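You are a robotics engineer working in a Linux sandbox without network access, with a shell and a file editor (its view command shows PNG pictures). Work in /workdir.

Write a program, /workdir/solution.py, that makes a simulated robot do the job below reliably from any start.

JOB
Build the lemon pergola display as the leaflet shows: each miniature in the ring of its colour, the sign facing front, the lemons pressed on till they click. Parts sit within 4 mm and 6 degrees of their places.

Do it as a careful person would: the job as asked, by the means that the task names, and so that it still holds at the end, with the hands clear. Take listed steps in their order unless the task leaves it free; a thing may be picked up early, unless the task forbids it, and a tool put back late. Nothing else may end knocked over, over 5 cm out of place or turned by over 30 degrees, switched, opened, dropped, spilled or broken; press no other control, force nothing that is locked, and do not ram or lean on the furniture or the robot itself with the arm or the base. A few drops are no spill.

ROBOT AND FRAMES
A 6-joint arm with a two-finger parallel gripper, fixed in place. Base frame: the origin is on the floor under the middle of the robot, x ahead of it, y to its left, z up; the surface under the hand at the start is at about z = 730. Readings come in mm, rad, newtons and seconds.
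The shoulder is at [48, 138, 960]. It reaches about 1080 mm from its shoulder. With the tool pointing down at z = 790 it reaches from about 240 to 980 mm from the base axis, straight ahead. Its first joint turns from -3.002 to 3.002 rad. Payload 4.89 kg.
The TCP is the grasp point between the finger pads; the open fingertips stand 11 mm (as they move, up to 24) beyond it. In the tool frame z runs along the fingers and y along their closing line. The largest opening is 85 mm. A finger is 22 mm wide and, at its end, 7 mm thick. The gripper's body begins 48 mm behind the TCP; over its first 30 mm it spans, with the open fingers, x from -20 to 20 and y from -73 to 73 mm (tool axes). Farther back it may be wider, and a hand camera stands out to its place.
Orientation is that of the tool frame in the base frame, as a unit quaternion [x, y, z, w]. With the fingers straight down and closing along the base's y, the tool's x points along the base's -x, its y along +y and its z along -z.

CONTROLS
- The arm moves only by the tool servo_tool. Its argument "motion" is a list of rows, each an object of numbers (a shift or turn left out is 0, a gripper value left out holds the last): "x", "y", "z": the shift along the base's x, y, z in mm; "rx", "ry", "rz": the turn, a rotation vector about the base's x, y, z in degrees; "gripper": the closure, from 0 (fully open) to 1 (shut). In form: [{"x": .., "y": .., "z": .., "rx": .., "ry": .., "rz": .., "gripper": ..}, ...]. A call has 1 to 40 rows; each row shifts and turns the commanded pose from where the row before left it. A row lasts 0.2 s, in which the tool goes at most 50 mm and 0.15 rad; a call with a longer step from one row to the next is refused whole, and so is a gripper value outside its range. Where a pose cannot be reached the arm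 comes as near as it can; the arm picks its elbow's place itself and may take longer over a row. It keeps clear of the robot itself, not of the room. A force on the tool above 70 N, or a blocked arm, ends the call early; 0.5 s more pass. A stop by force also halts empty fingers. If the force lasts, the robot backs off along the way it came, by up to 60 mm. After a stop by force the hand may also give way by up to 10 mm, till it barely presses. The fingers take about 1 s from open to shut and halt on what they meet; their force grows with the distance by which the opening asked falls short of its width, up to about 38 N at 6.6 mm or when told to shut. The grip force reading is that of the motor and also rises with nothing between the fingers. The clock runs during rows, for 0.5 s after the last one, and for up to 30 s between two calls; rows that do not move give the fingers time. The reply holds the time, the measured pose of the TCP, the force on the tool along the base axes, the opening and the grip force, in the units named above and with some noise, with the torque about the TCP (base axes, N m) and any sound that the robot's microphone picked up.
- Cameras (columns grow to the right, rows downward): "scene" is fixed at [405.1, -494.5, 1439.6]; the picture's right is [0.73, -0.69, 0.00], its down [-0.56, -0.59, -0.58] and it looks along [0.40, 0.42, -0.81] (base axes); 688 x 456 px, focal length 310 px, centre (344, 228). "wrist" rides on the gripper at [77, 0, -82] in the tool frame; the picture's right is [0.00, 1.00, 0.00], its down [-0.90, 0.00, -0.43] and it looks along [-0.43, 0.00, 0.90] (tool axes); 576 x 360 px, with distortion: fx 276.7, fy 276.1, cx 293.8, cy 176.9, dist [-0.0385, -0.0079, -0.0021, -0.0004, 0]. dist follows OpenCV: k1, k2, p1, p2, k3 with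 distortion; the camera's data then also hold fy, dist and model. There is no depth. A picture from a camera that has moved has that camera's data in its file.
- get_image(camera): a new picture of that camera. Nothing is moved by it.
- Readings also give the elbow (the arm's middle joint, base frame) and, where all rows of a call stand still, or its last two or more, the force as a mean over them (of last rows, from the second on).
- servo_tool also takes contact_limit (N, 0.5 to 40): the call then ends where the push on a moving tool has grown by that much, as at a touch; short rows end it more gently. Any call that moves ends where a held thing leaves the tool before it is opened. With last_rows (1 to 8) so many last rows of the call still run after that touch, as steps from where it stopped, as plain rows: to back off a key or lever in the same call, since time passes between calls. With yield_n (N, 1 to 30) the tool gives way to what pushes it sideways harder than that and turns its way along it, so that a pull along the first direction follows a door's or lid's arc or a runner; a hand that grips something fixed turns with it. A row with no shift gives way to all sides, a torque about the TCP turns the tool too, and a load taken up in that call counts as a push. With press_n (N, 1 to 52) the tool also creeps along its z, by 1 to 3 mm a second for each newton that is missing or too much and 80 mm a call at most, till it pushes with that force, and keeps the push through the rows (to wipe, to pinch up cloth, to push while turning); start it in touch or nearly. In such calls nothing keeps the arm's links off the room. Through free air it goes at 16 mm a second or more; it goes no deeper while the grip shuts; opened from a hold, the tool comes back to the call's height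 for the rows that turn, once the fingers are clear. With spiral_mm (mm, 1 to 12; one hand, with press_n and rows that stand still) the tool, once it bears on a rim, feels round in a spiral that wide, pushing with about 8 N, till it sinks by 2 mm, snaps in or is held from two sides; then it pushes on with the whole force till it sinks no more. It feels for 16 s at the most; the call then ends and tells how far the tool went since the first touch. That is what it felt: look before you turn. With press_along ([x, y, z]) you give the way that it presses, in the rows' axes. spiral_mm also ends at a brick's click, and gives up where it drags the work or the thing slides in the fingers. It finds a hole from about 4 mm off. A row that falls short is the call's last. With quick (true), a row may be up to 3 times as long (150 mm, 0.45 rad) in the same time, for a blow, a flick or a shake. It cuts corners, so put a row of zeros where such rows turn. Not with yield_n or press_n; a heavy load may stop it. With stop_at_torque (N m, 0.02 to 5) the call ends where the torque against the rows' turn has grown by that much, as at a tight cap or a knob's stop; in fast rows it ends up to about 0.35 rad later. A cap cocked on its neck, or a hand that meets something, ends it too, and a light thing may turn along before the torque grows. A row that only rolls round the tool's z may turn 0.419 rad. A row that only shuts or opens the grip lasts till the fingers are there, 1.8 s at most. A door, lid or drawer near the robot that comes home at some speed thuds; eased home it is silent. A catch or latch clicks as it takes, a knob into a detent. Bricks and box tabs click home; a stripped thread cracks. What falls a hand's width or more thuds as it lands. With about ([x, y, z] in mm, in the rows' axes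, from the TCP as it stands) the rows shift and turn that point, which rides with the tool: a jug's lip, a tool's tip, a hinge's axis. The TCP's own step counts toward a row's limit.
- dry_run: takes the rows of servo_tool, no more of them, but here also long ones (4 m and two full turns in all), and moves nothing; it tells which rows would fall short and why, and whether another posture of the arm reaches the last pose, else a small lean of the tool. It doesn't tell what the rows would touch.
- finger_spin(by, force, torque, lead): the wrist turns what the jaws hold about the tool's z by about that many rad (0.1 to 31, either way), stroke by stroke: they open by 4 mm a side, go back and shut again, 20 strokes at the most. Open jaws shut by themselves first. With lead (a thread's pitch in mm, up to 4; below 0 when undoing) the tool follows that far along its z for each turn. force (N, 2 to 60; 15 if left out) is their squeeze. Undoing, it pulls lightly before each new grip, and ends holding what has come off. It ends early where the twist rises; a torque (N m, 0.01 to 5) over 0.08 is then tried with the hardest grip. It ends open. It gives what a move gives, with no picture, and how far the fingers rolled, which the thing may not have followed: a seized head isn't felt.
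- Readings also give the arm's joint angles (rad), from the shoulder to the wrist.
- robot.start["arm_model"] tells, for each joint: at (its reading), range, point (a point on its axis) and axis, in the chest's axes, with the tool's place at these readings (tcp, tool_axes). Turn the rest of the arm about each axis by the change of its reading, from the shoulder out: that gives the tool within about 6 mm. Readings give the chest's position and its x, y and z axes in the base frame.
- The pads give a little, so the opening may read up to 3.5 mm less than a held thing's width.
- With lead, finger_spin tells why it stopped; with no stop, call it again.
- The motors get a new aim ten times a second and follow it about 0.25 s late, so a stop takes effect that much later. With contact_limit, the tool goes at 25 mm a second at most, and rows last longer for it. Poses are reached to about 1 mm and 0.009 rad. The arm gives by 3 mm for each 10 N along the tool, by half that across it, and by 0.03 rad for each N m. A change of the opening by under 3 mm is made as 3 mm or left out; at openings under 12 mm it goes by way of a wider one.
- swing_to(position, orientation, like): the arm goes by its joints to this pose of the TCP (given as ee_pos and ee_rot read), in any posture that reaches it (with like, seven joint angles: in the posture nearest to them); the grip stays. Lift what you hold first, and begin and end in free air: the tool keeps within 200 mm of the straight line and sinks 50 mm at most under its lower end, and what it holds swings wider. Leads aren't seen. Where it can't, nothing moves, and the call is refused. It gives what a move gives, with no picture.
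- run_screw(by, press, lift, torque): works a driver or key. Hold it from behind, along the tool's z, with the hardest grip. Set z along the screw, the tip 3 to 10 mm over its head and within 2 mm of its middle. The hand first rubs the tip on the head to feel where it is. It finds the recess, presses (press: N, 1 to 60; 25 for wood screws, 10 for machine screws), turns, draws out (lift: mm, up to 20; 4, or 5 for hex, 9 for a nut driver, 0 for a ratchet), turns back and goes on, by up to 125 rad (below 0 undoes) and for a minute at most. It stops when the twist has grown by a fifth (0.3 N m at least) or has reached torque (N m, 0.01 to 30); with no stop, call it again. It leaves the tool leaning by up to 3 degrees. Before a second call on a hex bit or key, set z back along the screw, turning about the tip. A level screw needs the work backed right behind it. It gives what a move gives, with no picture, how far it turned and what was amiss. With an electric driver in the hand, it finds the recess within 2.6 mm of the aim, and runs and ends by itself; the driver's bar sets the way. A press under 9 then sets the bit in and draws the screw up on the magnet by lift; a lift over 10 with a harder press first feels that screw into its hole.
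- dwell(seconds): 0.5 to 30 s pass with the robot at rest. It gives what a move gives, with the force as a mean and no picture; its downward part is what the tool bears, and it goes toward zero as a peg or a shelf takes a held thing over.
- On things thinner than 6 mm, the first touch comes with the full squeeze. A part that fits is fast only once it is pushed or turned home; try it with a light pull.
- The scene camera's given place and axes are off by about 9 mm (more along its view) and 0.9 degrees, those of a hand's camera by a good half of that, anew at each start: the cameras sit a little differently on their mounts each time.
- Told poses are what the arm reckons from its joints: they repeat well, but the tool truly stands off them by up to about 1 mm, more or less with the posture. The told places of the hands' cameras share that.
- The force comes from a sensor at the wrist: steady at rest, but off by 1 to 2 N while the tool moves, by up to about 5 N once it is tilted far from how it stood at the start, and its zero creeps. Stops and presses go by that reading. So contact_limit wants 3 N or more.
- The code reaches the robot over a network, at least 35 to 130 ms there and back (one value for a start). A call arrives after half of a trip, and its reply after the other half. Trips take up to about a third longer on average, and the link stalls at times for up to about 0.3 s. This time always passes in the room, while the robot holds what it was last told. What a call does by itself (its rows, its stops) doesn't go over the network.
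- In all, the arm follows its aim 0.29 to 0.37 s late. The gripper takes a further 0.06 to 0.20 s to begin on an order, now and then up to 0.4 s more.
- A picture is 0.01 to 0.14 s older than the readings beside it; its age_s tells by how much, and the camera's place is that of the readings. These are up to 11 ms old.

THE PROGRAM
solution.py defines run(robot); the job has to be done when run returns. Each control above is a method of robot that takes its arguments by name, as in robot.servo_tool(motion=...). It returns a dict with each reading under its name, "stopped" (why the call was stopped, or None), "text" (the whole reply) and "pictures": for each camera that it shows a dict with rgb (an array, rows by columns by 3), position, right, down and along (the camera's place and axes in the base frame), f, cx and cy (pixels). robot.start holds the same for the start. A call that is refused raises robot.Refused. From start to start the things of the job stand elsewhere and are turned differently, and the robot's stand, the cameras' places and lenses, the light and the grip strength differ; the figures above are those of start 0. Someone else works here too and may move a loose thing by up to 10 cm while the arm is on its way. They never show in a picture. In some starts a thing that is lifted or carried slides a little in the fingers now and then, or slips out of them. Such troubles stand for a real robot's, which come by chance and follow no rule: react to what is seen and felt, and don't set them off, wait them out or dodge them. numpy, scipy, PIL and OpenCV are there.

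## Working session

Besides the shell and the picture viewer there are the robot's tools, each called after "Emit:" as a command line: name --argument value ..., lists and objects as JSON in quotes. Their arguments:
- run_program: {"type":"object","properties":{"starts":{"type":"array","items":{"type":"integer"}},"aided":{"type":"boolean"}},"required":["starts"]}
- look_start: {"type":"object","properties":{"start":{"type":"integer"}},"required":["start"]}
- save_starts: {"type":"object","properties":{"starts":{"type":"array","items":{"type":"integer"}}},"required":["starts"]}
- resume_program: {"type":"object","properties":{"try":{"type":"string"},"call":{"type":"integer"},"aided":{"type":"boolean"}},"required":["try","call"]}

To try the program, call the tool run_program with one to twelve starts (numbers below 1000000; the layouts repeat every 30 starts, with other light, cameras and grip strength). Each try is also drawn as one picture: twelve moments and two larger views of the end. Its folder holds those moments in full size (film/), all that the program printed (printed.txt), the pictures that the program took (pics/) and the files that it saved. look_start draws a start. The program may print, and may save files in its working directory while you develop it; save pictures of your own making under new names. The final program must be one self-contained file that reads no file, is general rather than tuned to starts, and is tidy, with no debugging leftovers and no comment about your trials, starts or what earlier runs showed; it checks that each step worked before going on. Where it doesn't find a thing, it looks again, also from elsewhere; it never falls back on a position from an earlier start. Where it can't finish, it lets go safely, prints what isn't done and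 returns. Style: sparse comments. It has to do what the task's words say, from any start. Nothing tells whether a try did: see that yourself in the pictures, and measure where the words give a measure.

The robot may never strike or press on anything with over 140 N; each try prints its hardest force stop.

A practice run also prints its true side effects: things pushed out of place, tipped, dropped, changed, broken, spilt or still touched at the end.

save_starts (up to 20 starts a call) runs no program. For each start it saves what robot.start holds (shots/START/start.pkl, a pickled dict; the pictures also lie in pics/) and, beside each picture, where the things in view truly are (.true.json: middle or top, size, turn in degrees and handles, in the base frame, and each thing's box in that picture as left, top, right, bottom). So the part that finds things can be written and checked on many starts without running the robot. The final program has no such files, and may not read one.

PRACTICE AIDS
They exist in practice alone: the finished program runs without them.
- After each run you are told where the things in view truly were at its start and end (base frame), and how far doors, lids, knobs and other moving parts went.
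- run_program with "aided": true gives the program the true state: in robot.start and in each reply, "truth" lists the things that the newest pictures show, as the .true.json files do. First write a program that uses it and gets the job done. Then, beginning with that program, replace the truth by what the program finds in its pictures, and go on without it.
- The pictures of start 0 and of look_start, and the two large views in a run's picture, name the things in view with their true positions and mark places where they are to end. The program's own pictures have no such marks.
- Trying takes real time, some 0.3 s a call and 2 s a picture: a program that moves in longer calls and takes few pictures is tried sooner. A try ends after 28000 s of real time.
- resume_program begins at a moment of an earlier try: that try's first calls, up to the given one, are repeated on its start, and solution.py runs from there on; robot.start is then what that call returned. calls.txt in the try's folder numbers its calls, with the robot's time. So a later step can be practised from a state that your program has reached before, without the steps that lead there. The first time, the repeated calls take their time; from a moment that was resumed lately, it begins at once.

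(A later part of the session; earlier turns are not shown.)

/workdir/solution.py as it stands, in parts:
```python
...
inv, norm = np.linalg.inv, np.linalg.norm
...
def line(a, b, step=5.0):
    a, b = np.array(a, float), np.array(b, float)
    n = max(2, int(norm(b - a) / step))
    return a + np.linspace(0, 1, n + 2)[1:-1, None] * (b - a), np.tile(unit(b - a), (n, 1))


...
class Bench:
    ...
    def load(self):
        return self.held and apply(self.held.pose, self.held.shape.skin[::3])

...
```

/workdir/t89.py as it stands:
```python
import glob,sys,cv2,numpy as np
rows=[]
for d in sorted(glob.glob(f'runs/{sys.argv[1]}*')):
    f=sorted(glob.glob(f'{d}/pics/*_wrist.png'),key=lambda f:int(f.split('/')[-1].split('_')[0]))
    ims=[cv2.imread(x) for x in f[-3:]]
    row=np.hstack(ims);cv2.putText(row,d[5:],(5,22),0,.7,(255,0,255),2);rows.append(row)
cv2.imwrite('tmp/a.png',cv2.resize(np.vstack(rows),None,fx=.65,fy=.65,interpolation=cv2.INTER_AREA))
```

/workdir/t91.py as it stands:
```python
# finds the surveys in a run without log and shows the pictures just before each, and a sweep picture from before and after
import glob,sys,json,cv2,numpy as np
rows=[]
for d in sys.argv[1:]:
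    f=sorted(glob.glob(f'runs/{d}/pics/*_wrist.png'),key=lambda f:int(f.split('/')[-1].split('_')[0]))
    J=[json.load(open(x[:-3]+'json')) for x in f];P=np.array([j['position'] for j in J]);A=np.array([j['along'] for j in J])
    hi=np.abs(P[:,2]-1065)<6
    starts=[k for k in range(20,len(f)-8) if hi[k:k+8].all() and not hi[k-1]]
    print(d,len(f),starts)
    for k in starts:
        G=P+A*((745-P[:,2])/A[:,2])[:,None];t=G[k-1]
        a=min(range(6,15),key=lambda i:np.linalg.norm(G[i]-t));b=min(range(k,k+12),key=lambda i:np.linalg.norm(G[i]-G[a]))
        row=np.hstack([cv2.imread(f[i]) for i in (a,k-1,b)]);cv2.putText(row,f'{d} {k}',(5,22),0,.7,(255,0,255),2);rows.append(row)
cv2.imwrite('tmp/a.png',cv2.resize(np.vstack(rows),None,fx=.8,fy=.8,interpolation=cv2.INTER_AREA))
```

```bash
cd /workdir && md5sum solution.py && python3 t89.py 082 && cat > t96.py <<'EOF'
import numpy as np
D={96:((640,-38,83),[(682,-155),(599,77),(572,-141),(708,64)],[(586,-32),(695,-45)],[(638,-62),(643,-15),(632,-110),(650,33)],[(625,-123),(630,-80),(636,-37),(640,5),(645,49)]),
97:((830,-143,-89),[(883,-33),(773,-34),(776,-254)],[(775,-144),(885,-143)],[(831,-216),(829,-72),(830,-167),(830,-119)],[(834,-57),(834,-100),(834,-144),(835,-186),(836,-228)]),
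98:((573,1,135),[(535,118),(612,-115),(690,-38),(457,40)],[(534,-38),(612,41)],[(624,-50),(590,-16),(523,52),(556,19)],[(631,-63),(599,-32),(570,-2),(539,27),(509,59)]),
99:((683,-33,-13),[(777,-112),(562,-61),(803,-5),(588,46)],[(696,21),(670,-87)],[(613,-17),(660,-28),(706,-39),(753,-50)],[(601,-8),(642,-18),(684,-29),(725,-38),(768,-48)]),
100:((635,-141,-91),[(692,-32),(578,-249),(583,-29),(688,-252)],[(690,-142),(580,-139)],[(635,-117),(635,-165),(634,-213),(636,-69)],[(642,-55),(641,-97),(639,-140),(639,-184),(638,-227)]),
101:((698,4,-85),[(763,-101),(634,109),(653,-110),(743,118)],[(754,8),(644,0)],[(706,-68),(701,-20),(697,27),(692,75)],[(696,90),(699,48),(703,5),(706,-39),(710,-81)])}
N=[[(x,y) for x in(-110,110) for y in(-55,55)],[(0,-55),(0,55)],[(x,0) for x in(-72,-24,24,72)],[(x,5) for x in(-86,-43,0,43,86)]]
for s,(p,*G) in D.items():
    a=np.radians(p[2]);R=np.array([[np.cos(a),-np.sin(a)],[np.sin(a),np.cos(a)]]);o=[]
    for k,(g,n) in enumerate(zip(G,N)):
        d=np.linalg.norm(((np.array(g)-p[:2])@R)[:,None]-np.array(n),axis=2);o.append(np.round(d.diagonal(),1).tolist() if k==3 else round(float(d.min(1).max()),1))
    print(s,o)
EOF
python3 t96.py; for s in 96 97 98 99 100 101; do echo $s $(grep -ci click runs/082_start$s/calls.txt); done; head -5 runs/082_start98/calls.txt; cat t94.py
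```

```text
c95d5e36e482de8e8df4efc91d6bd49b  solution.py
96 [1.4, 0.9, 1.3, [0.5, 0.2, 1.0, 0.4, 1.2]]
97 [0.9, 1.0, 1.0, [0.5, 0.3, 1.5, 0.8, 1.0]]
98 [0.9, 1.1, 1.0, [0.8, 1.3, 0.8, 0.9, 0.8]]
99 [1.7, 0.7, 0.8, [1.0, 0.5, 0.9, 1.0, 0.5]]
100 [1.5, 1.0, 0.4, [0.5, 1.1, 1.5, 0.3, 0.5]]
101 [0.7, 1.4, 1.7, [0.5, 0.8, 0.6, 0.9, 0.5]]
96 0
97 0
98 0
99 0
100 0
101 0
1 2.3 s servo_tool
2 2.4 s get_image
3 4.5 s servo_tool
4 4.6 s get_image
5 6.3 s servo_tool
import glob,cv2,numpy as np,sys
f=sorted(glob.glob(f'runs/{sys.argv[1]}/pics/*_wrist.png'),key=lambda f:int(f.split('/')[-1].split('_')[0]))
a=int(sys.argv[2]);n=int(sys.argv[3]) if len(sys.argv)>3 else 24
idx=list(range(a,a+n))
ims=[]
for i in idx:
    im=cv2.resize(cv2.imread(f[i]),None,fx=.6,fy=.6,interpolation=cv2.INTER_AREA);cv2.putText(im,f"{i}: "+f[i].split('/')[-1][:-10],(5,18),0,.55,(255,0,255),2);ims.append(im)
cv2.imwrite('tmp/a.png',np.vstack([np.hstack(ims[k:k+4]) for k in range(0,n,4)]))
```

View /workdir/tmp/a.png

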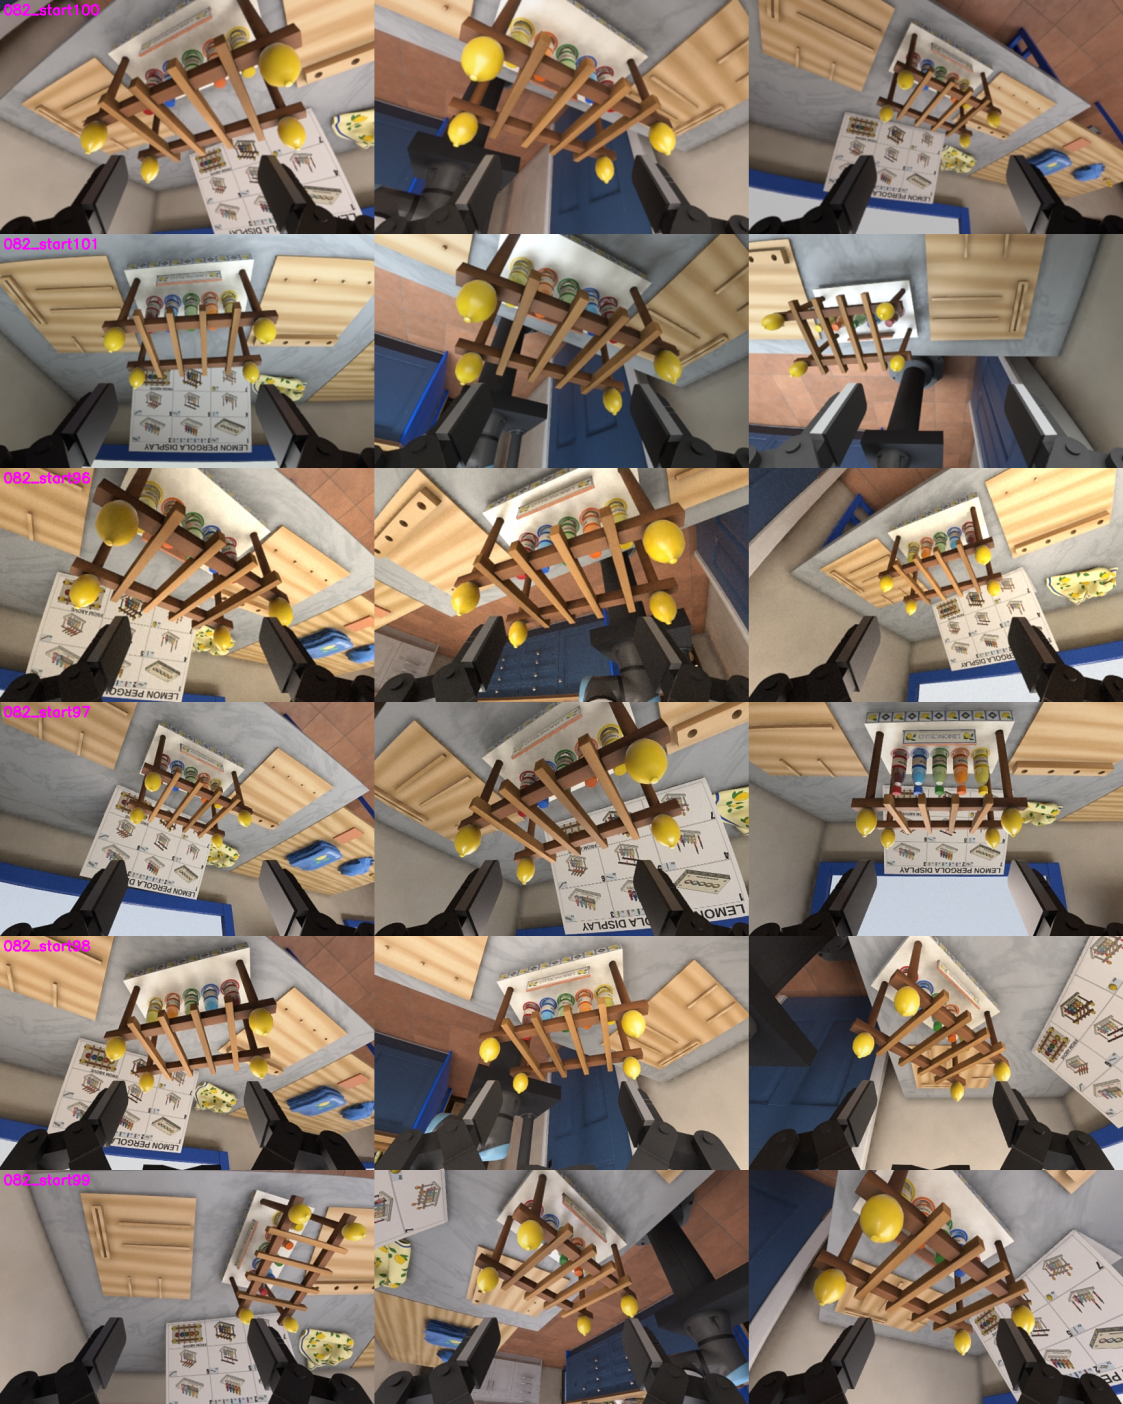

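View /workdir/runs/082_start98/film.png

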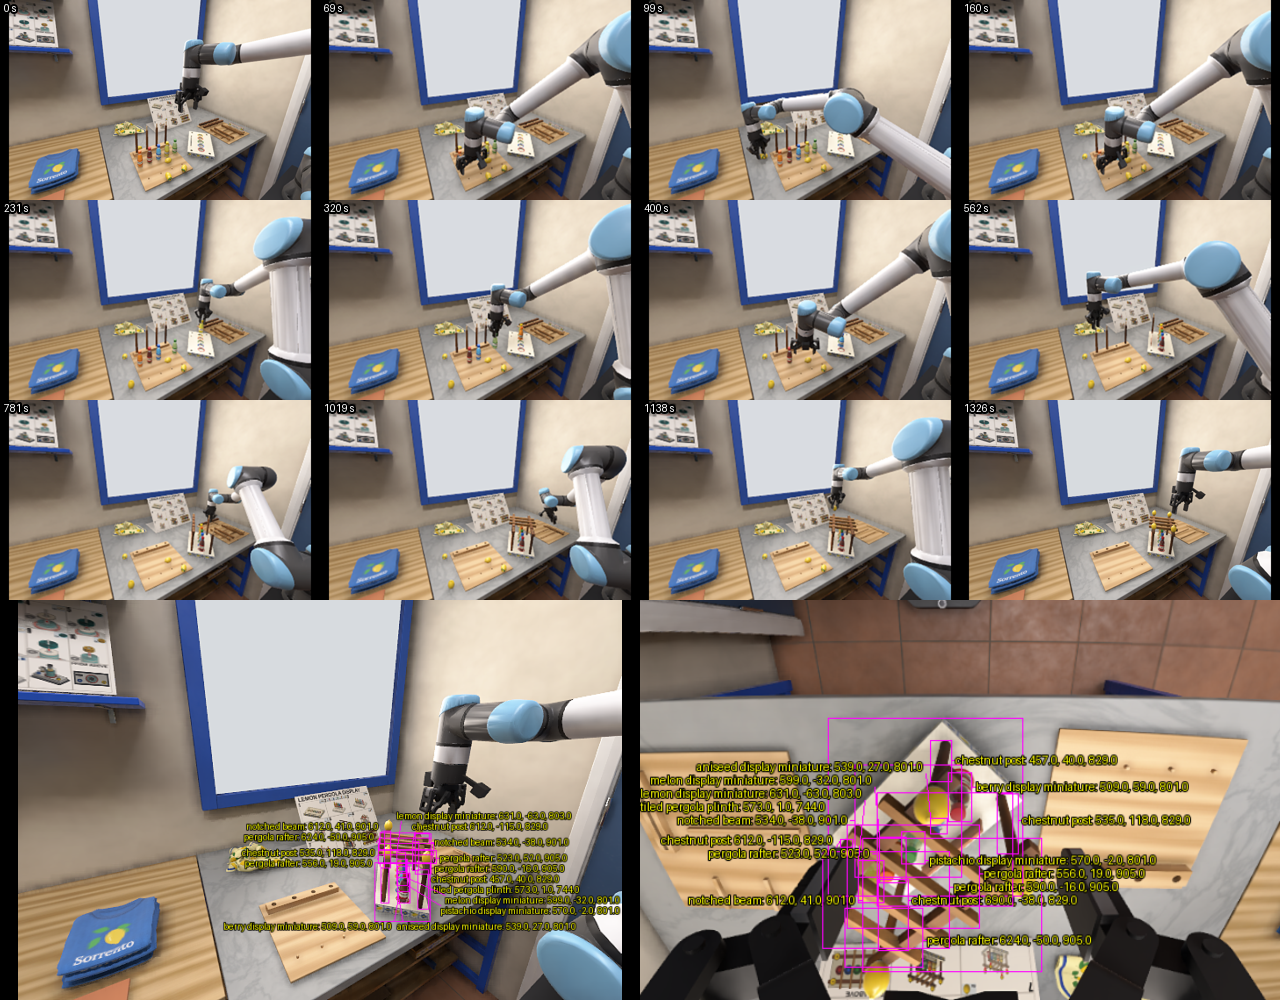

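```bash
cd /workdir && cat > t97.py <<'EOF'
import glob,json,cv2,numpy as np,sys
d='runs/082_start98'
f=sorted(glob.glob(f'{d}/pics/*_wrist.png'),key=lambda f:int(f.split('/')[-1].split('_')[0]))
def proj(j,P):
    R=np.array([j['right'],j['down'],j['along']]);q=(np.atleast_2d(P)-j['position'])@R.T
    K=np.array([[j['f'],0,j['cx']],[0,j.get('fy',j['f']),j['cy']],[0,0,1]])
    return cv2.projectPoints(q.astype(float),np.zeros(3),np.zeros(3),K,np.array(j.get('dist',[0]*5),float))[0][:,0],q[:,2]
C=np.array([631,-63,803.]);out=[]
for i,x in enumerate(f):
    j=json.load(open(x[:-3]+'json'))
    uv,z=proj(j,[C+[0,0,-47],C+[0,0,47]])
    if i<25 or (z<40).any() or (uv<5).any() or (uv[:,0]>570).any() or (uv[:,1]>330).any():continue
    out.append((np.linalg.norm(uv[0]-uv[1]),i,uv,j))
out=[o for o in out if o[1]<175]
out=sorted(sorted(out,key=lambda o:-o[0])[:20],key=lambda o:o[1]);ims=[]
for L,i,uv,j in out:
    im=cv2.imread(f[i]);c=uv.mean(0);s=280/(L*1.7)
    M=np.array([[s,0,140-s*c[0]],[0,s,140-s*c[1]]]);t=cv2.warpAffine(im,M,(280,280),flags=cv2.INTER_CUBIC)
    p=(uv*s+M[:,2]).round().astype(int);cv2.line(t,tuple(map(int,p[0])),tuple(map(int,p[1])),(255,0,255),1,cv2.LINE_AA)
    v=np.array(j['position'])-C
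    cv2.putText(t,f'{i} az{np.degrees(np.arctan2(v[1],v[0])):.0f}',(3,15),0,.5,(255,0,0),2);ims.append(t)
while len(ims)%5:ims.append(ims[0]*0)
cv2.imwrite('tmp/a.png',np.vstack([np.hstack(ims[k:k+5]) for k in range(0,len(ims),5)]))
EOF
python3 t97.py; grep -n "def .*mini\|def .*bottle" solution.py
```

```text
(no output)
```

View /workdir/tmp/a.png

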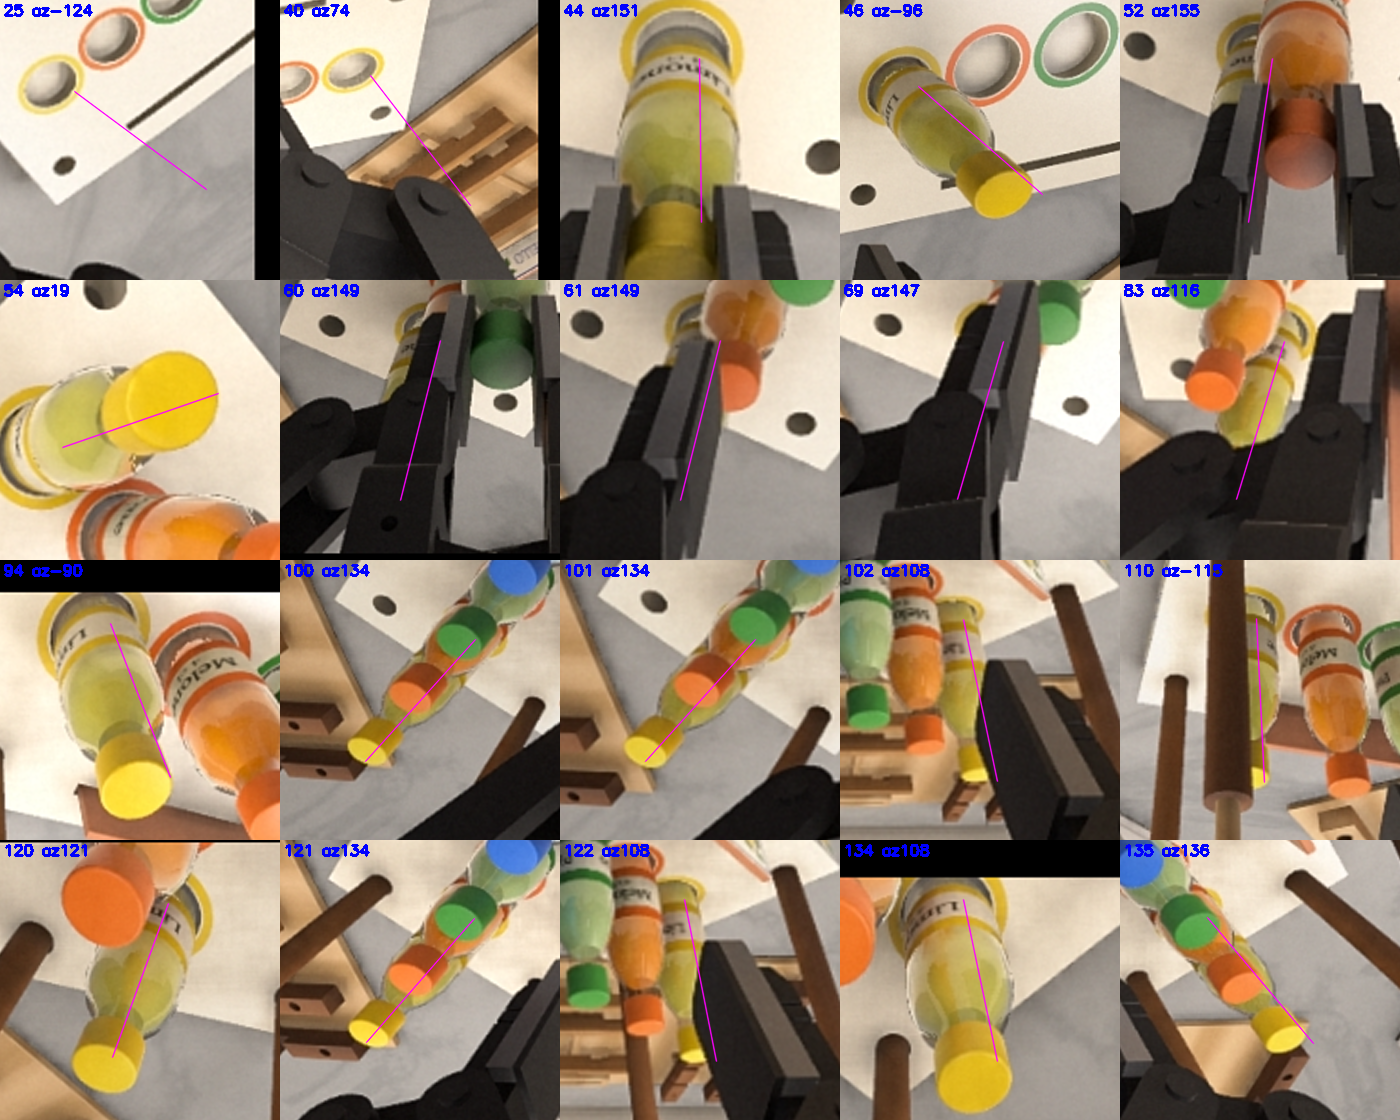

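```bash
cd /workdir && python3 t91.py 082_start96 082_start97 082_start98 082_start100 082_start101; grep -n -i "click" solution.py; grep -n "Not sure\|All parts" solution.py
```

```text
082_start96 223 [148]
082_start97 234 [36]
082_start98 243 [22]
082_start100 313 [172, 189, 278]
082_start101 275 [60, 80]
1095:        self.clicks = 0
1104:        self.clicks += "snap" in heard or "click" in heard
1275:        self.clicked = self.doubtful = False
1964:        T, foot, clicks = self.target(site), self.held.pose[:3, 3].copy(), arm.clicks
1981:            return arm.clicks > clicks if shape is LEMON else high() < (0.8 if isinstance(shape, Turned) else 3.2)
2008:        """Presses on top of a part with the shut fingers, a lemon until it clicks."""
2013:        seated, clicks = apply(site.pose(self.plinth.pose), (0, 0, tall))[2], arm.clicks
2017:            if arm.clicks > clicks or (part.shape is not LEMON and high < 1):
2020:        site.clicked = part.shape is LEMON and arm.clicks > clicks
2052:        if site.clicked or (in_line and off[2] < slack):
2063:            if site.shape is LEMON and not site.clicked and verdict != "gone":
2073:            site.part, site.clicked = None, False
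2239:        clicks = self.arm.clicks
2241:        site.part, site.clicked = self.release(), site.shape is LEMON and self.arm.clicks > clicks
2298:            print(f"Not sure: the {site} may not sit right.")
2303:        print("All parts are placed.")
```

View /workdir/tmp/a.png

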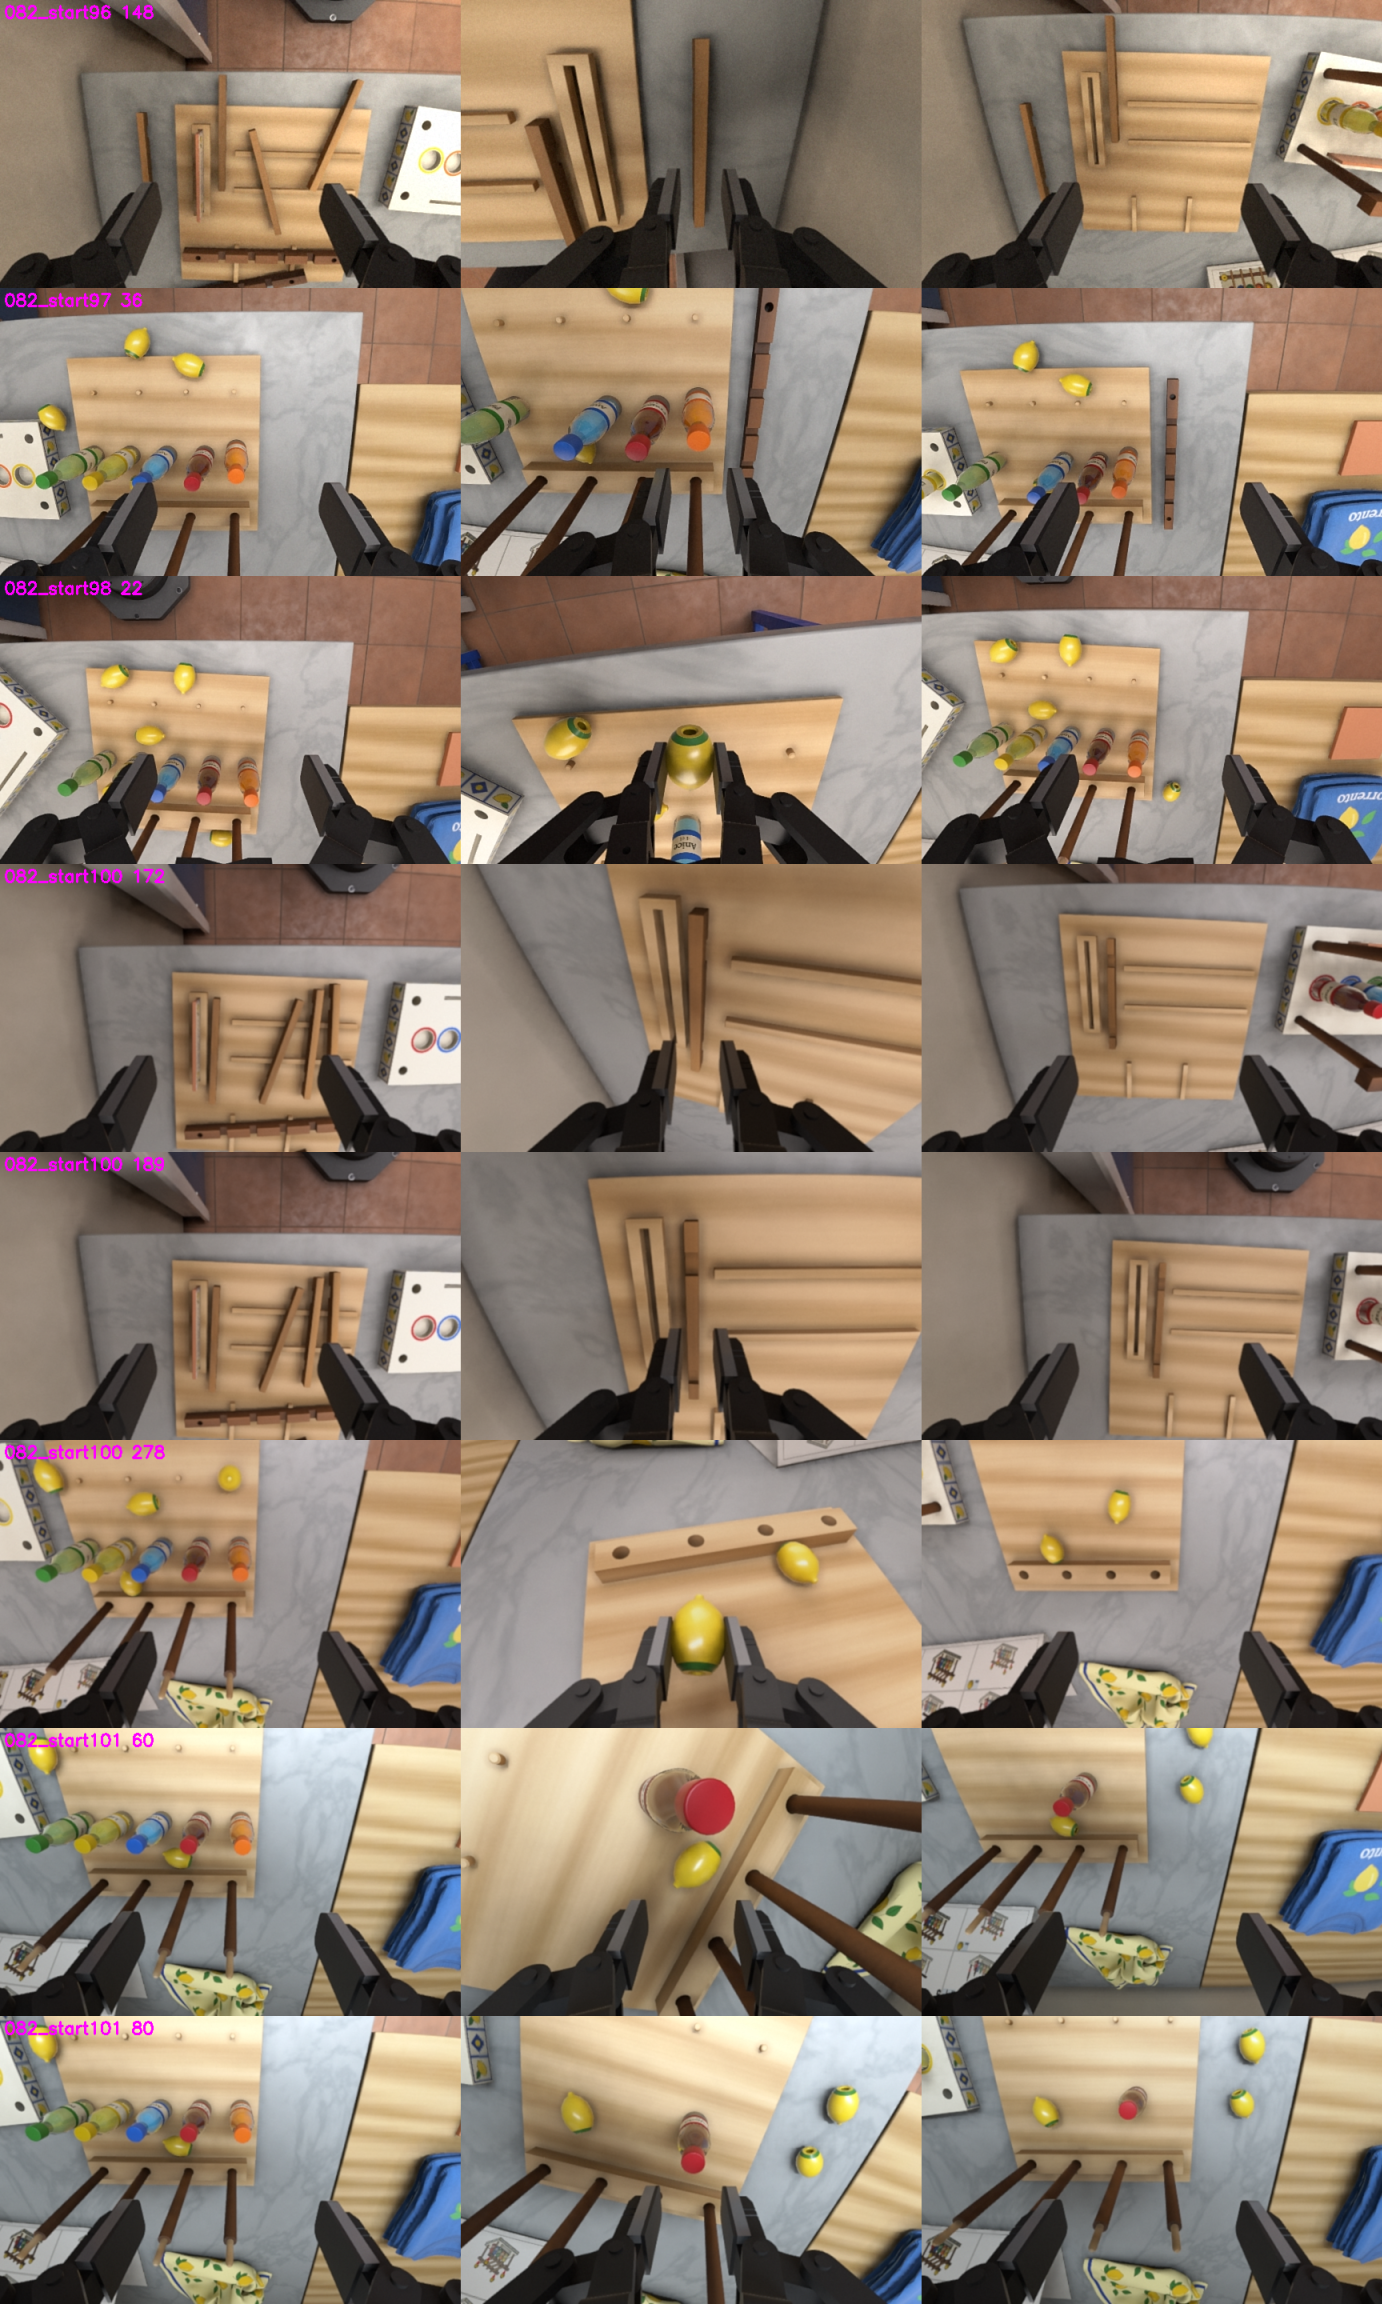

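```bash
cd /workdir && sed -n 1960,2080p solution.py; sed -n 2228,2303p solution.py; grep -n "open(\|imwrite\|np.save\|pickle\|truth\|DEV" solution.py | head; python3 -m py_compile solution.py && md5sum solution.py runs/082_start96/solution.py runs/081_start90/solution.py
```

```text
        self.travel(shift(z=site.sink + 12) @ self.target(site))
        self.track([self.look()])
        if shape is SIGN and attempt:
            self.level_sign(self.target(site))
        T, foot, clicks = self.target(site), self.held.pose[:3, 3].copy(), arm.clicks
        along = unit(np.cross(T[:3, 1], Z))
        T = shift(*JOGS[attempt] @ np.array([along, np.cross(Z, along)])) @ T
        if shape is SIGN:
            self.lead_in(T)
        else:
            arm.creep(shift(z=site.sink + 3) @ T, foot)
        if shape is BEAM and not self.thread():
            return False

        def high():
            return (apply(arm.pose, foot) - apply(T, foot))[2]

        def entered():
            return high() < (12 if shape is BEAM else site.sink - 2)

        def seated():
            return arm.clicks > clicks if shape is LEMON else high() < (0.8 if isinstance(shape, Turned) else 3.2)

        arm.push(5, high() + 8)
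        if not seated() and shape is not RAFTER and (entered() or shape in (BOTTLE, POST)):
            arm.push(11, high() + 10)
        if not seated() and entered() and (isinstance(shape, Turned) or (attempt >= 2 and shape is not RAFTER)):
            arm.push(26 if shape in (BOTTLE, POST) else 18, high() + 15)
        if shape is LEMON and not seated() and high() < 6:
            # It may be let go for a harder press only if it really is on the pin.
            part = refit(self.in_hand(), [self.look()], self.standing(), 6.0, 0.5)
            return norm(part.pose[:3, 3] - apply(T, foot) - 2 * Z) < 4.5
        return seated() if shape is LEMON else -5 < high() < (5 if shape is BOTTLE else 3.2)

    def put(self, site, place):
        """Carries the held part over its place and works it in."""
        top = max(apply(t.pose, t.shape.skin)[:, 2].max() for t in self.built())
        for attempt in range(len(JOGS)):
            above = self.raised(place, place[2, 3] + top + 20 - apply(place, self.load())[:, 2].min())
            if self.sight(above) < 0.48 and site.shape is BEAM:
                raise Trouble("the beam has slid in the fingers")
            self.track([self.view])
            if self.insert(site, attempt) or not self.draw_out(site.sink + 14):
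                return
            place = self.target(site)
        raise Trouble(f"the {self.held} does not go in")

    def press_home(self, site):
        """Presses on top of a part with the shut fingers, a lemon until it clicks."""
        arm, part = self.arm, site.part
        tall = part.shape.skin[:, 2].max()
        if not self.touch(part, apply(part.pose, (0, 0, tall))):
            return
        seated, clicks = apply(site.pose(self.plinth.pose), (0, 0, tall))[2], arm.clicks
        for force in (20, 35, 50) if part.shape is LEMON else (20, 35):
            arm.send([arm.aim] * 6, press_n=force, press_along=[0, 0, -1])
            high = apply(arm.pose, fingertip(0) * Z)[2] - seated
            if arm.clicks > clicks or (part.shape is not LEMON and high < 1):
                break
        self.lift_off()
        site.clicked = part.shape is LEMON and arm.clicks > clicks

    def bears(self, site):
        return any(site in other.on for other in self.sites if other.part)

    def judge(self, site, views, slack):
        """What the views tell of a placed part: "good", "high", "astray" or "gone"; None where they are unclear."""
        def credit(thing):
            """A clear outline counts even where a sheen hides the colour."""
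            return max(merit_of(thing, views, blockers), support(shape, thing.pose, views, blockers)[0] - 0.25)

        part, shape = site.part, site.shape
        nominal, blockers = self.plinth.pose @ site.plan, self.standing(part)
        guesses = [(0, part.pose), (0.03, site.pose(self.plinth.pose))]
        if not self.bears(site):
            guesses.append((0.06, shift(z=site.sink / 2) @ guesses[1][1]))
        if shape in (POST, BEAM):
            foot = placed(nominal, apply(self.plinth.pose, (*site.plan[:2, 3], -POST_SINK)))
            guesses += [(0.05, foot @ turn(X, lean) @ inv(foot) @ nominal) for lean in (-2.2, 2.2)]
            guesses += [(0.05, nominal @ shift(x)) for x in (-5, 5)]
        fits = [(doubt, refit(Thing(shape, T, part.colour), views, blockers, 3.0)) for doubt, T in guesses]
        seen = max(fits, key=lambda f: credit(f[1]) - f[0])[1]
        merit = credit(seen)
        T = nearest_variant(shape, seen.pose, nominal)
        off = seen.middle - apply(nominal, shape.middle)
        askew = np.degrees(norm(rotvec(T @ inv(nearest_variant(shape, nominal, T)))))
        if merit < shape.likely:
            shown = np.mean([view.sees(apply(part.pose, shape.core), blockers) for view in views])
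            return "gone" if merit < 0.2 and shown > 0.4 else None
        part.pose = T
        cocked = shape is RAFTER and off[2] + 55 * abs(T[2, 0]) > slack + 1.3
        in_line = norm(off[:2]) < (5 if site.on else 3) and askew < 4.8 and not cocked
        if site.clicked or (in_line and off[2] < slack):
            return "good"
        return "high" if shape is LEMON or (in_line and askew < 3 and shape is not RAFTER) else "astray"

    def confirm(self, site, slack=2.0):
        """Checks that the part sits in its place, and presses it home where it stands high."""
        views, verdict = [self.look()], None
        for presses in range(3):
            views.append(self.look_at(site.part, views))
            self.track(views[-2:])
            verdict = self.judge(site, views[-2:], slack if presses == 0 else 3.2)
            if site.shape is LEMON and not site.clicked and verdict != "gone":
                verdict = "high"
            if verdict == "high" and presses < 2:
                self.press_home(site)
                views = [self.look()]
            elif verdict:
                break
        site.doubtful = verdict != "good"
        if verdict and site.doubtful and not self.bears(site) and (site.shape is not LEMON or verdict == "gone"):
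            self.loose.append(site.part)
            site.part, site.clicked = None, False
        if verdict == "gone":
            raise Trouble(f"the {site} has fallen")

    def review(self):
        """Looks at the whole display from three sides, and near by at each part that does not seem right."""
        views = []
        for _ in range(3):
        if thing:
            return self.rearrange(thing, site, self.inspect(thing))
        if site.on:
            self.true_up(site)
        thing = self.choose(site)
        views = self.inspect(thing)
        plan = self.direct(thing, site)
        if plan is None:
            return self.rearrange(thing, site, views)
        _, hold, pick, place = plan
        self.pick(thing, hold, pick, views)
        clicks = self.arm.clicks
        self.put(site, place)
        site.part, site.clicked = self.release(), site.shape is LEMON and self.arm.clicks > clicks
        self.confirm(site)

    def let_go(self):
        """Puts a part that is still in the fingers back where it came from, or else on a bare spot."""
        if self.holding():
            level = placed(settled(Thing(self.held.shape, self.origin)).pose, 0)
            for goal in [self.origin] + self.free_places(self.in_hand(), level)[:12]:
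                with suppress(Trouble):
                    return self.set_down(goal)
            if self.holding():
                self.arm.push(4, 400)
                self.loose.append(self.release())
        self.held = None

    def build(self):
        """Works until all sites are filled and looked over, or one step has failed too often."""
        tries, lost = Counter(), False
        while True:
            site = next((site for site in self.sites if not site.part), None)
            tries[site] += 1
            if tries[site] > (12 if site else 3):
                return
            try:
                if lost:
                    self.let_go()
                    self.survey()
                    lost = False
                self.hold = None
                if site:
                    self.advance(site)
                else:
                    self.review()
                    if not self.wanted():
                        return
            except Trouble as trouble:
                print(f"Looking again: {trouble}.")
                self.trouble, lost = trouble, True
                self.failed[self.hold] += 1

    def stand_back(self):
        with suppress(Trouble):
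            self.let_go()
            self.travel(placed(downward(), apply(self.fixtures[0].pose, (20, 60, 330))), 85)


def run(robot):
    builder = Builder(robot)
    try:
        builder.settle_in()
    except Trouble as trouble:
        print(f"Nothing is built: {trouble}.")
        return
    builder.build()
    builder.stand_back()
    for site in builder.sites:
        if site.part and site.doubtful:
            print(f"Not sure: the {site} may not sit right.")
    missing = Counter(str(Thing(shape, None, colour)) for shape, colour in builder.wanted())
    if missing:
        print(f"Not placed: {', '.join(f'{count} x {name}' for name, count in missing.items())}; {builder.trouble}.")
    else:
        print("All parts are placed.")
c95d5e36e482de8e8df4efc91d6bd49b  solution.py
c95d5e36e482de8e8df4efc91d6bd49b  runs/082_start96/solution.py
c95d5e36e482de8e8df4efc91d6bd49b  runs/081_start90/solution.py
```

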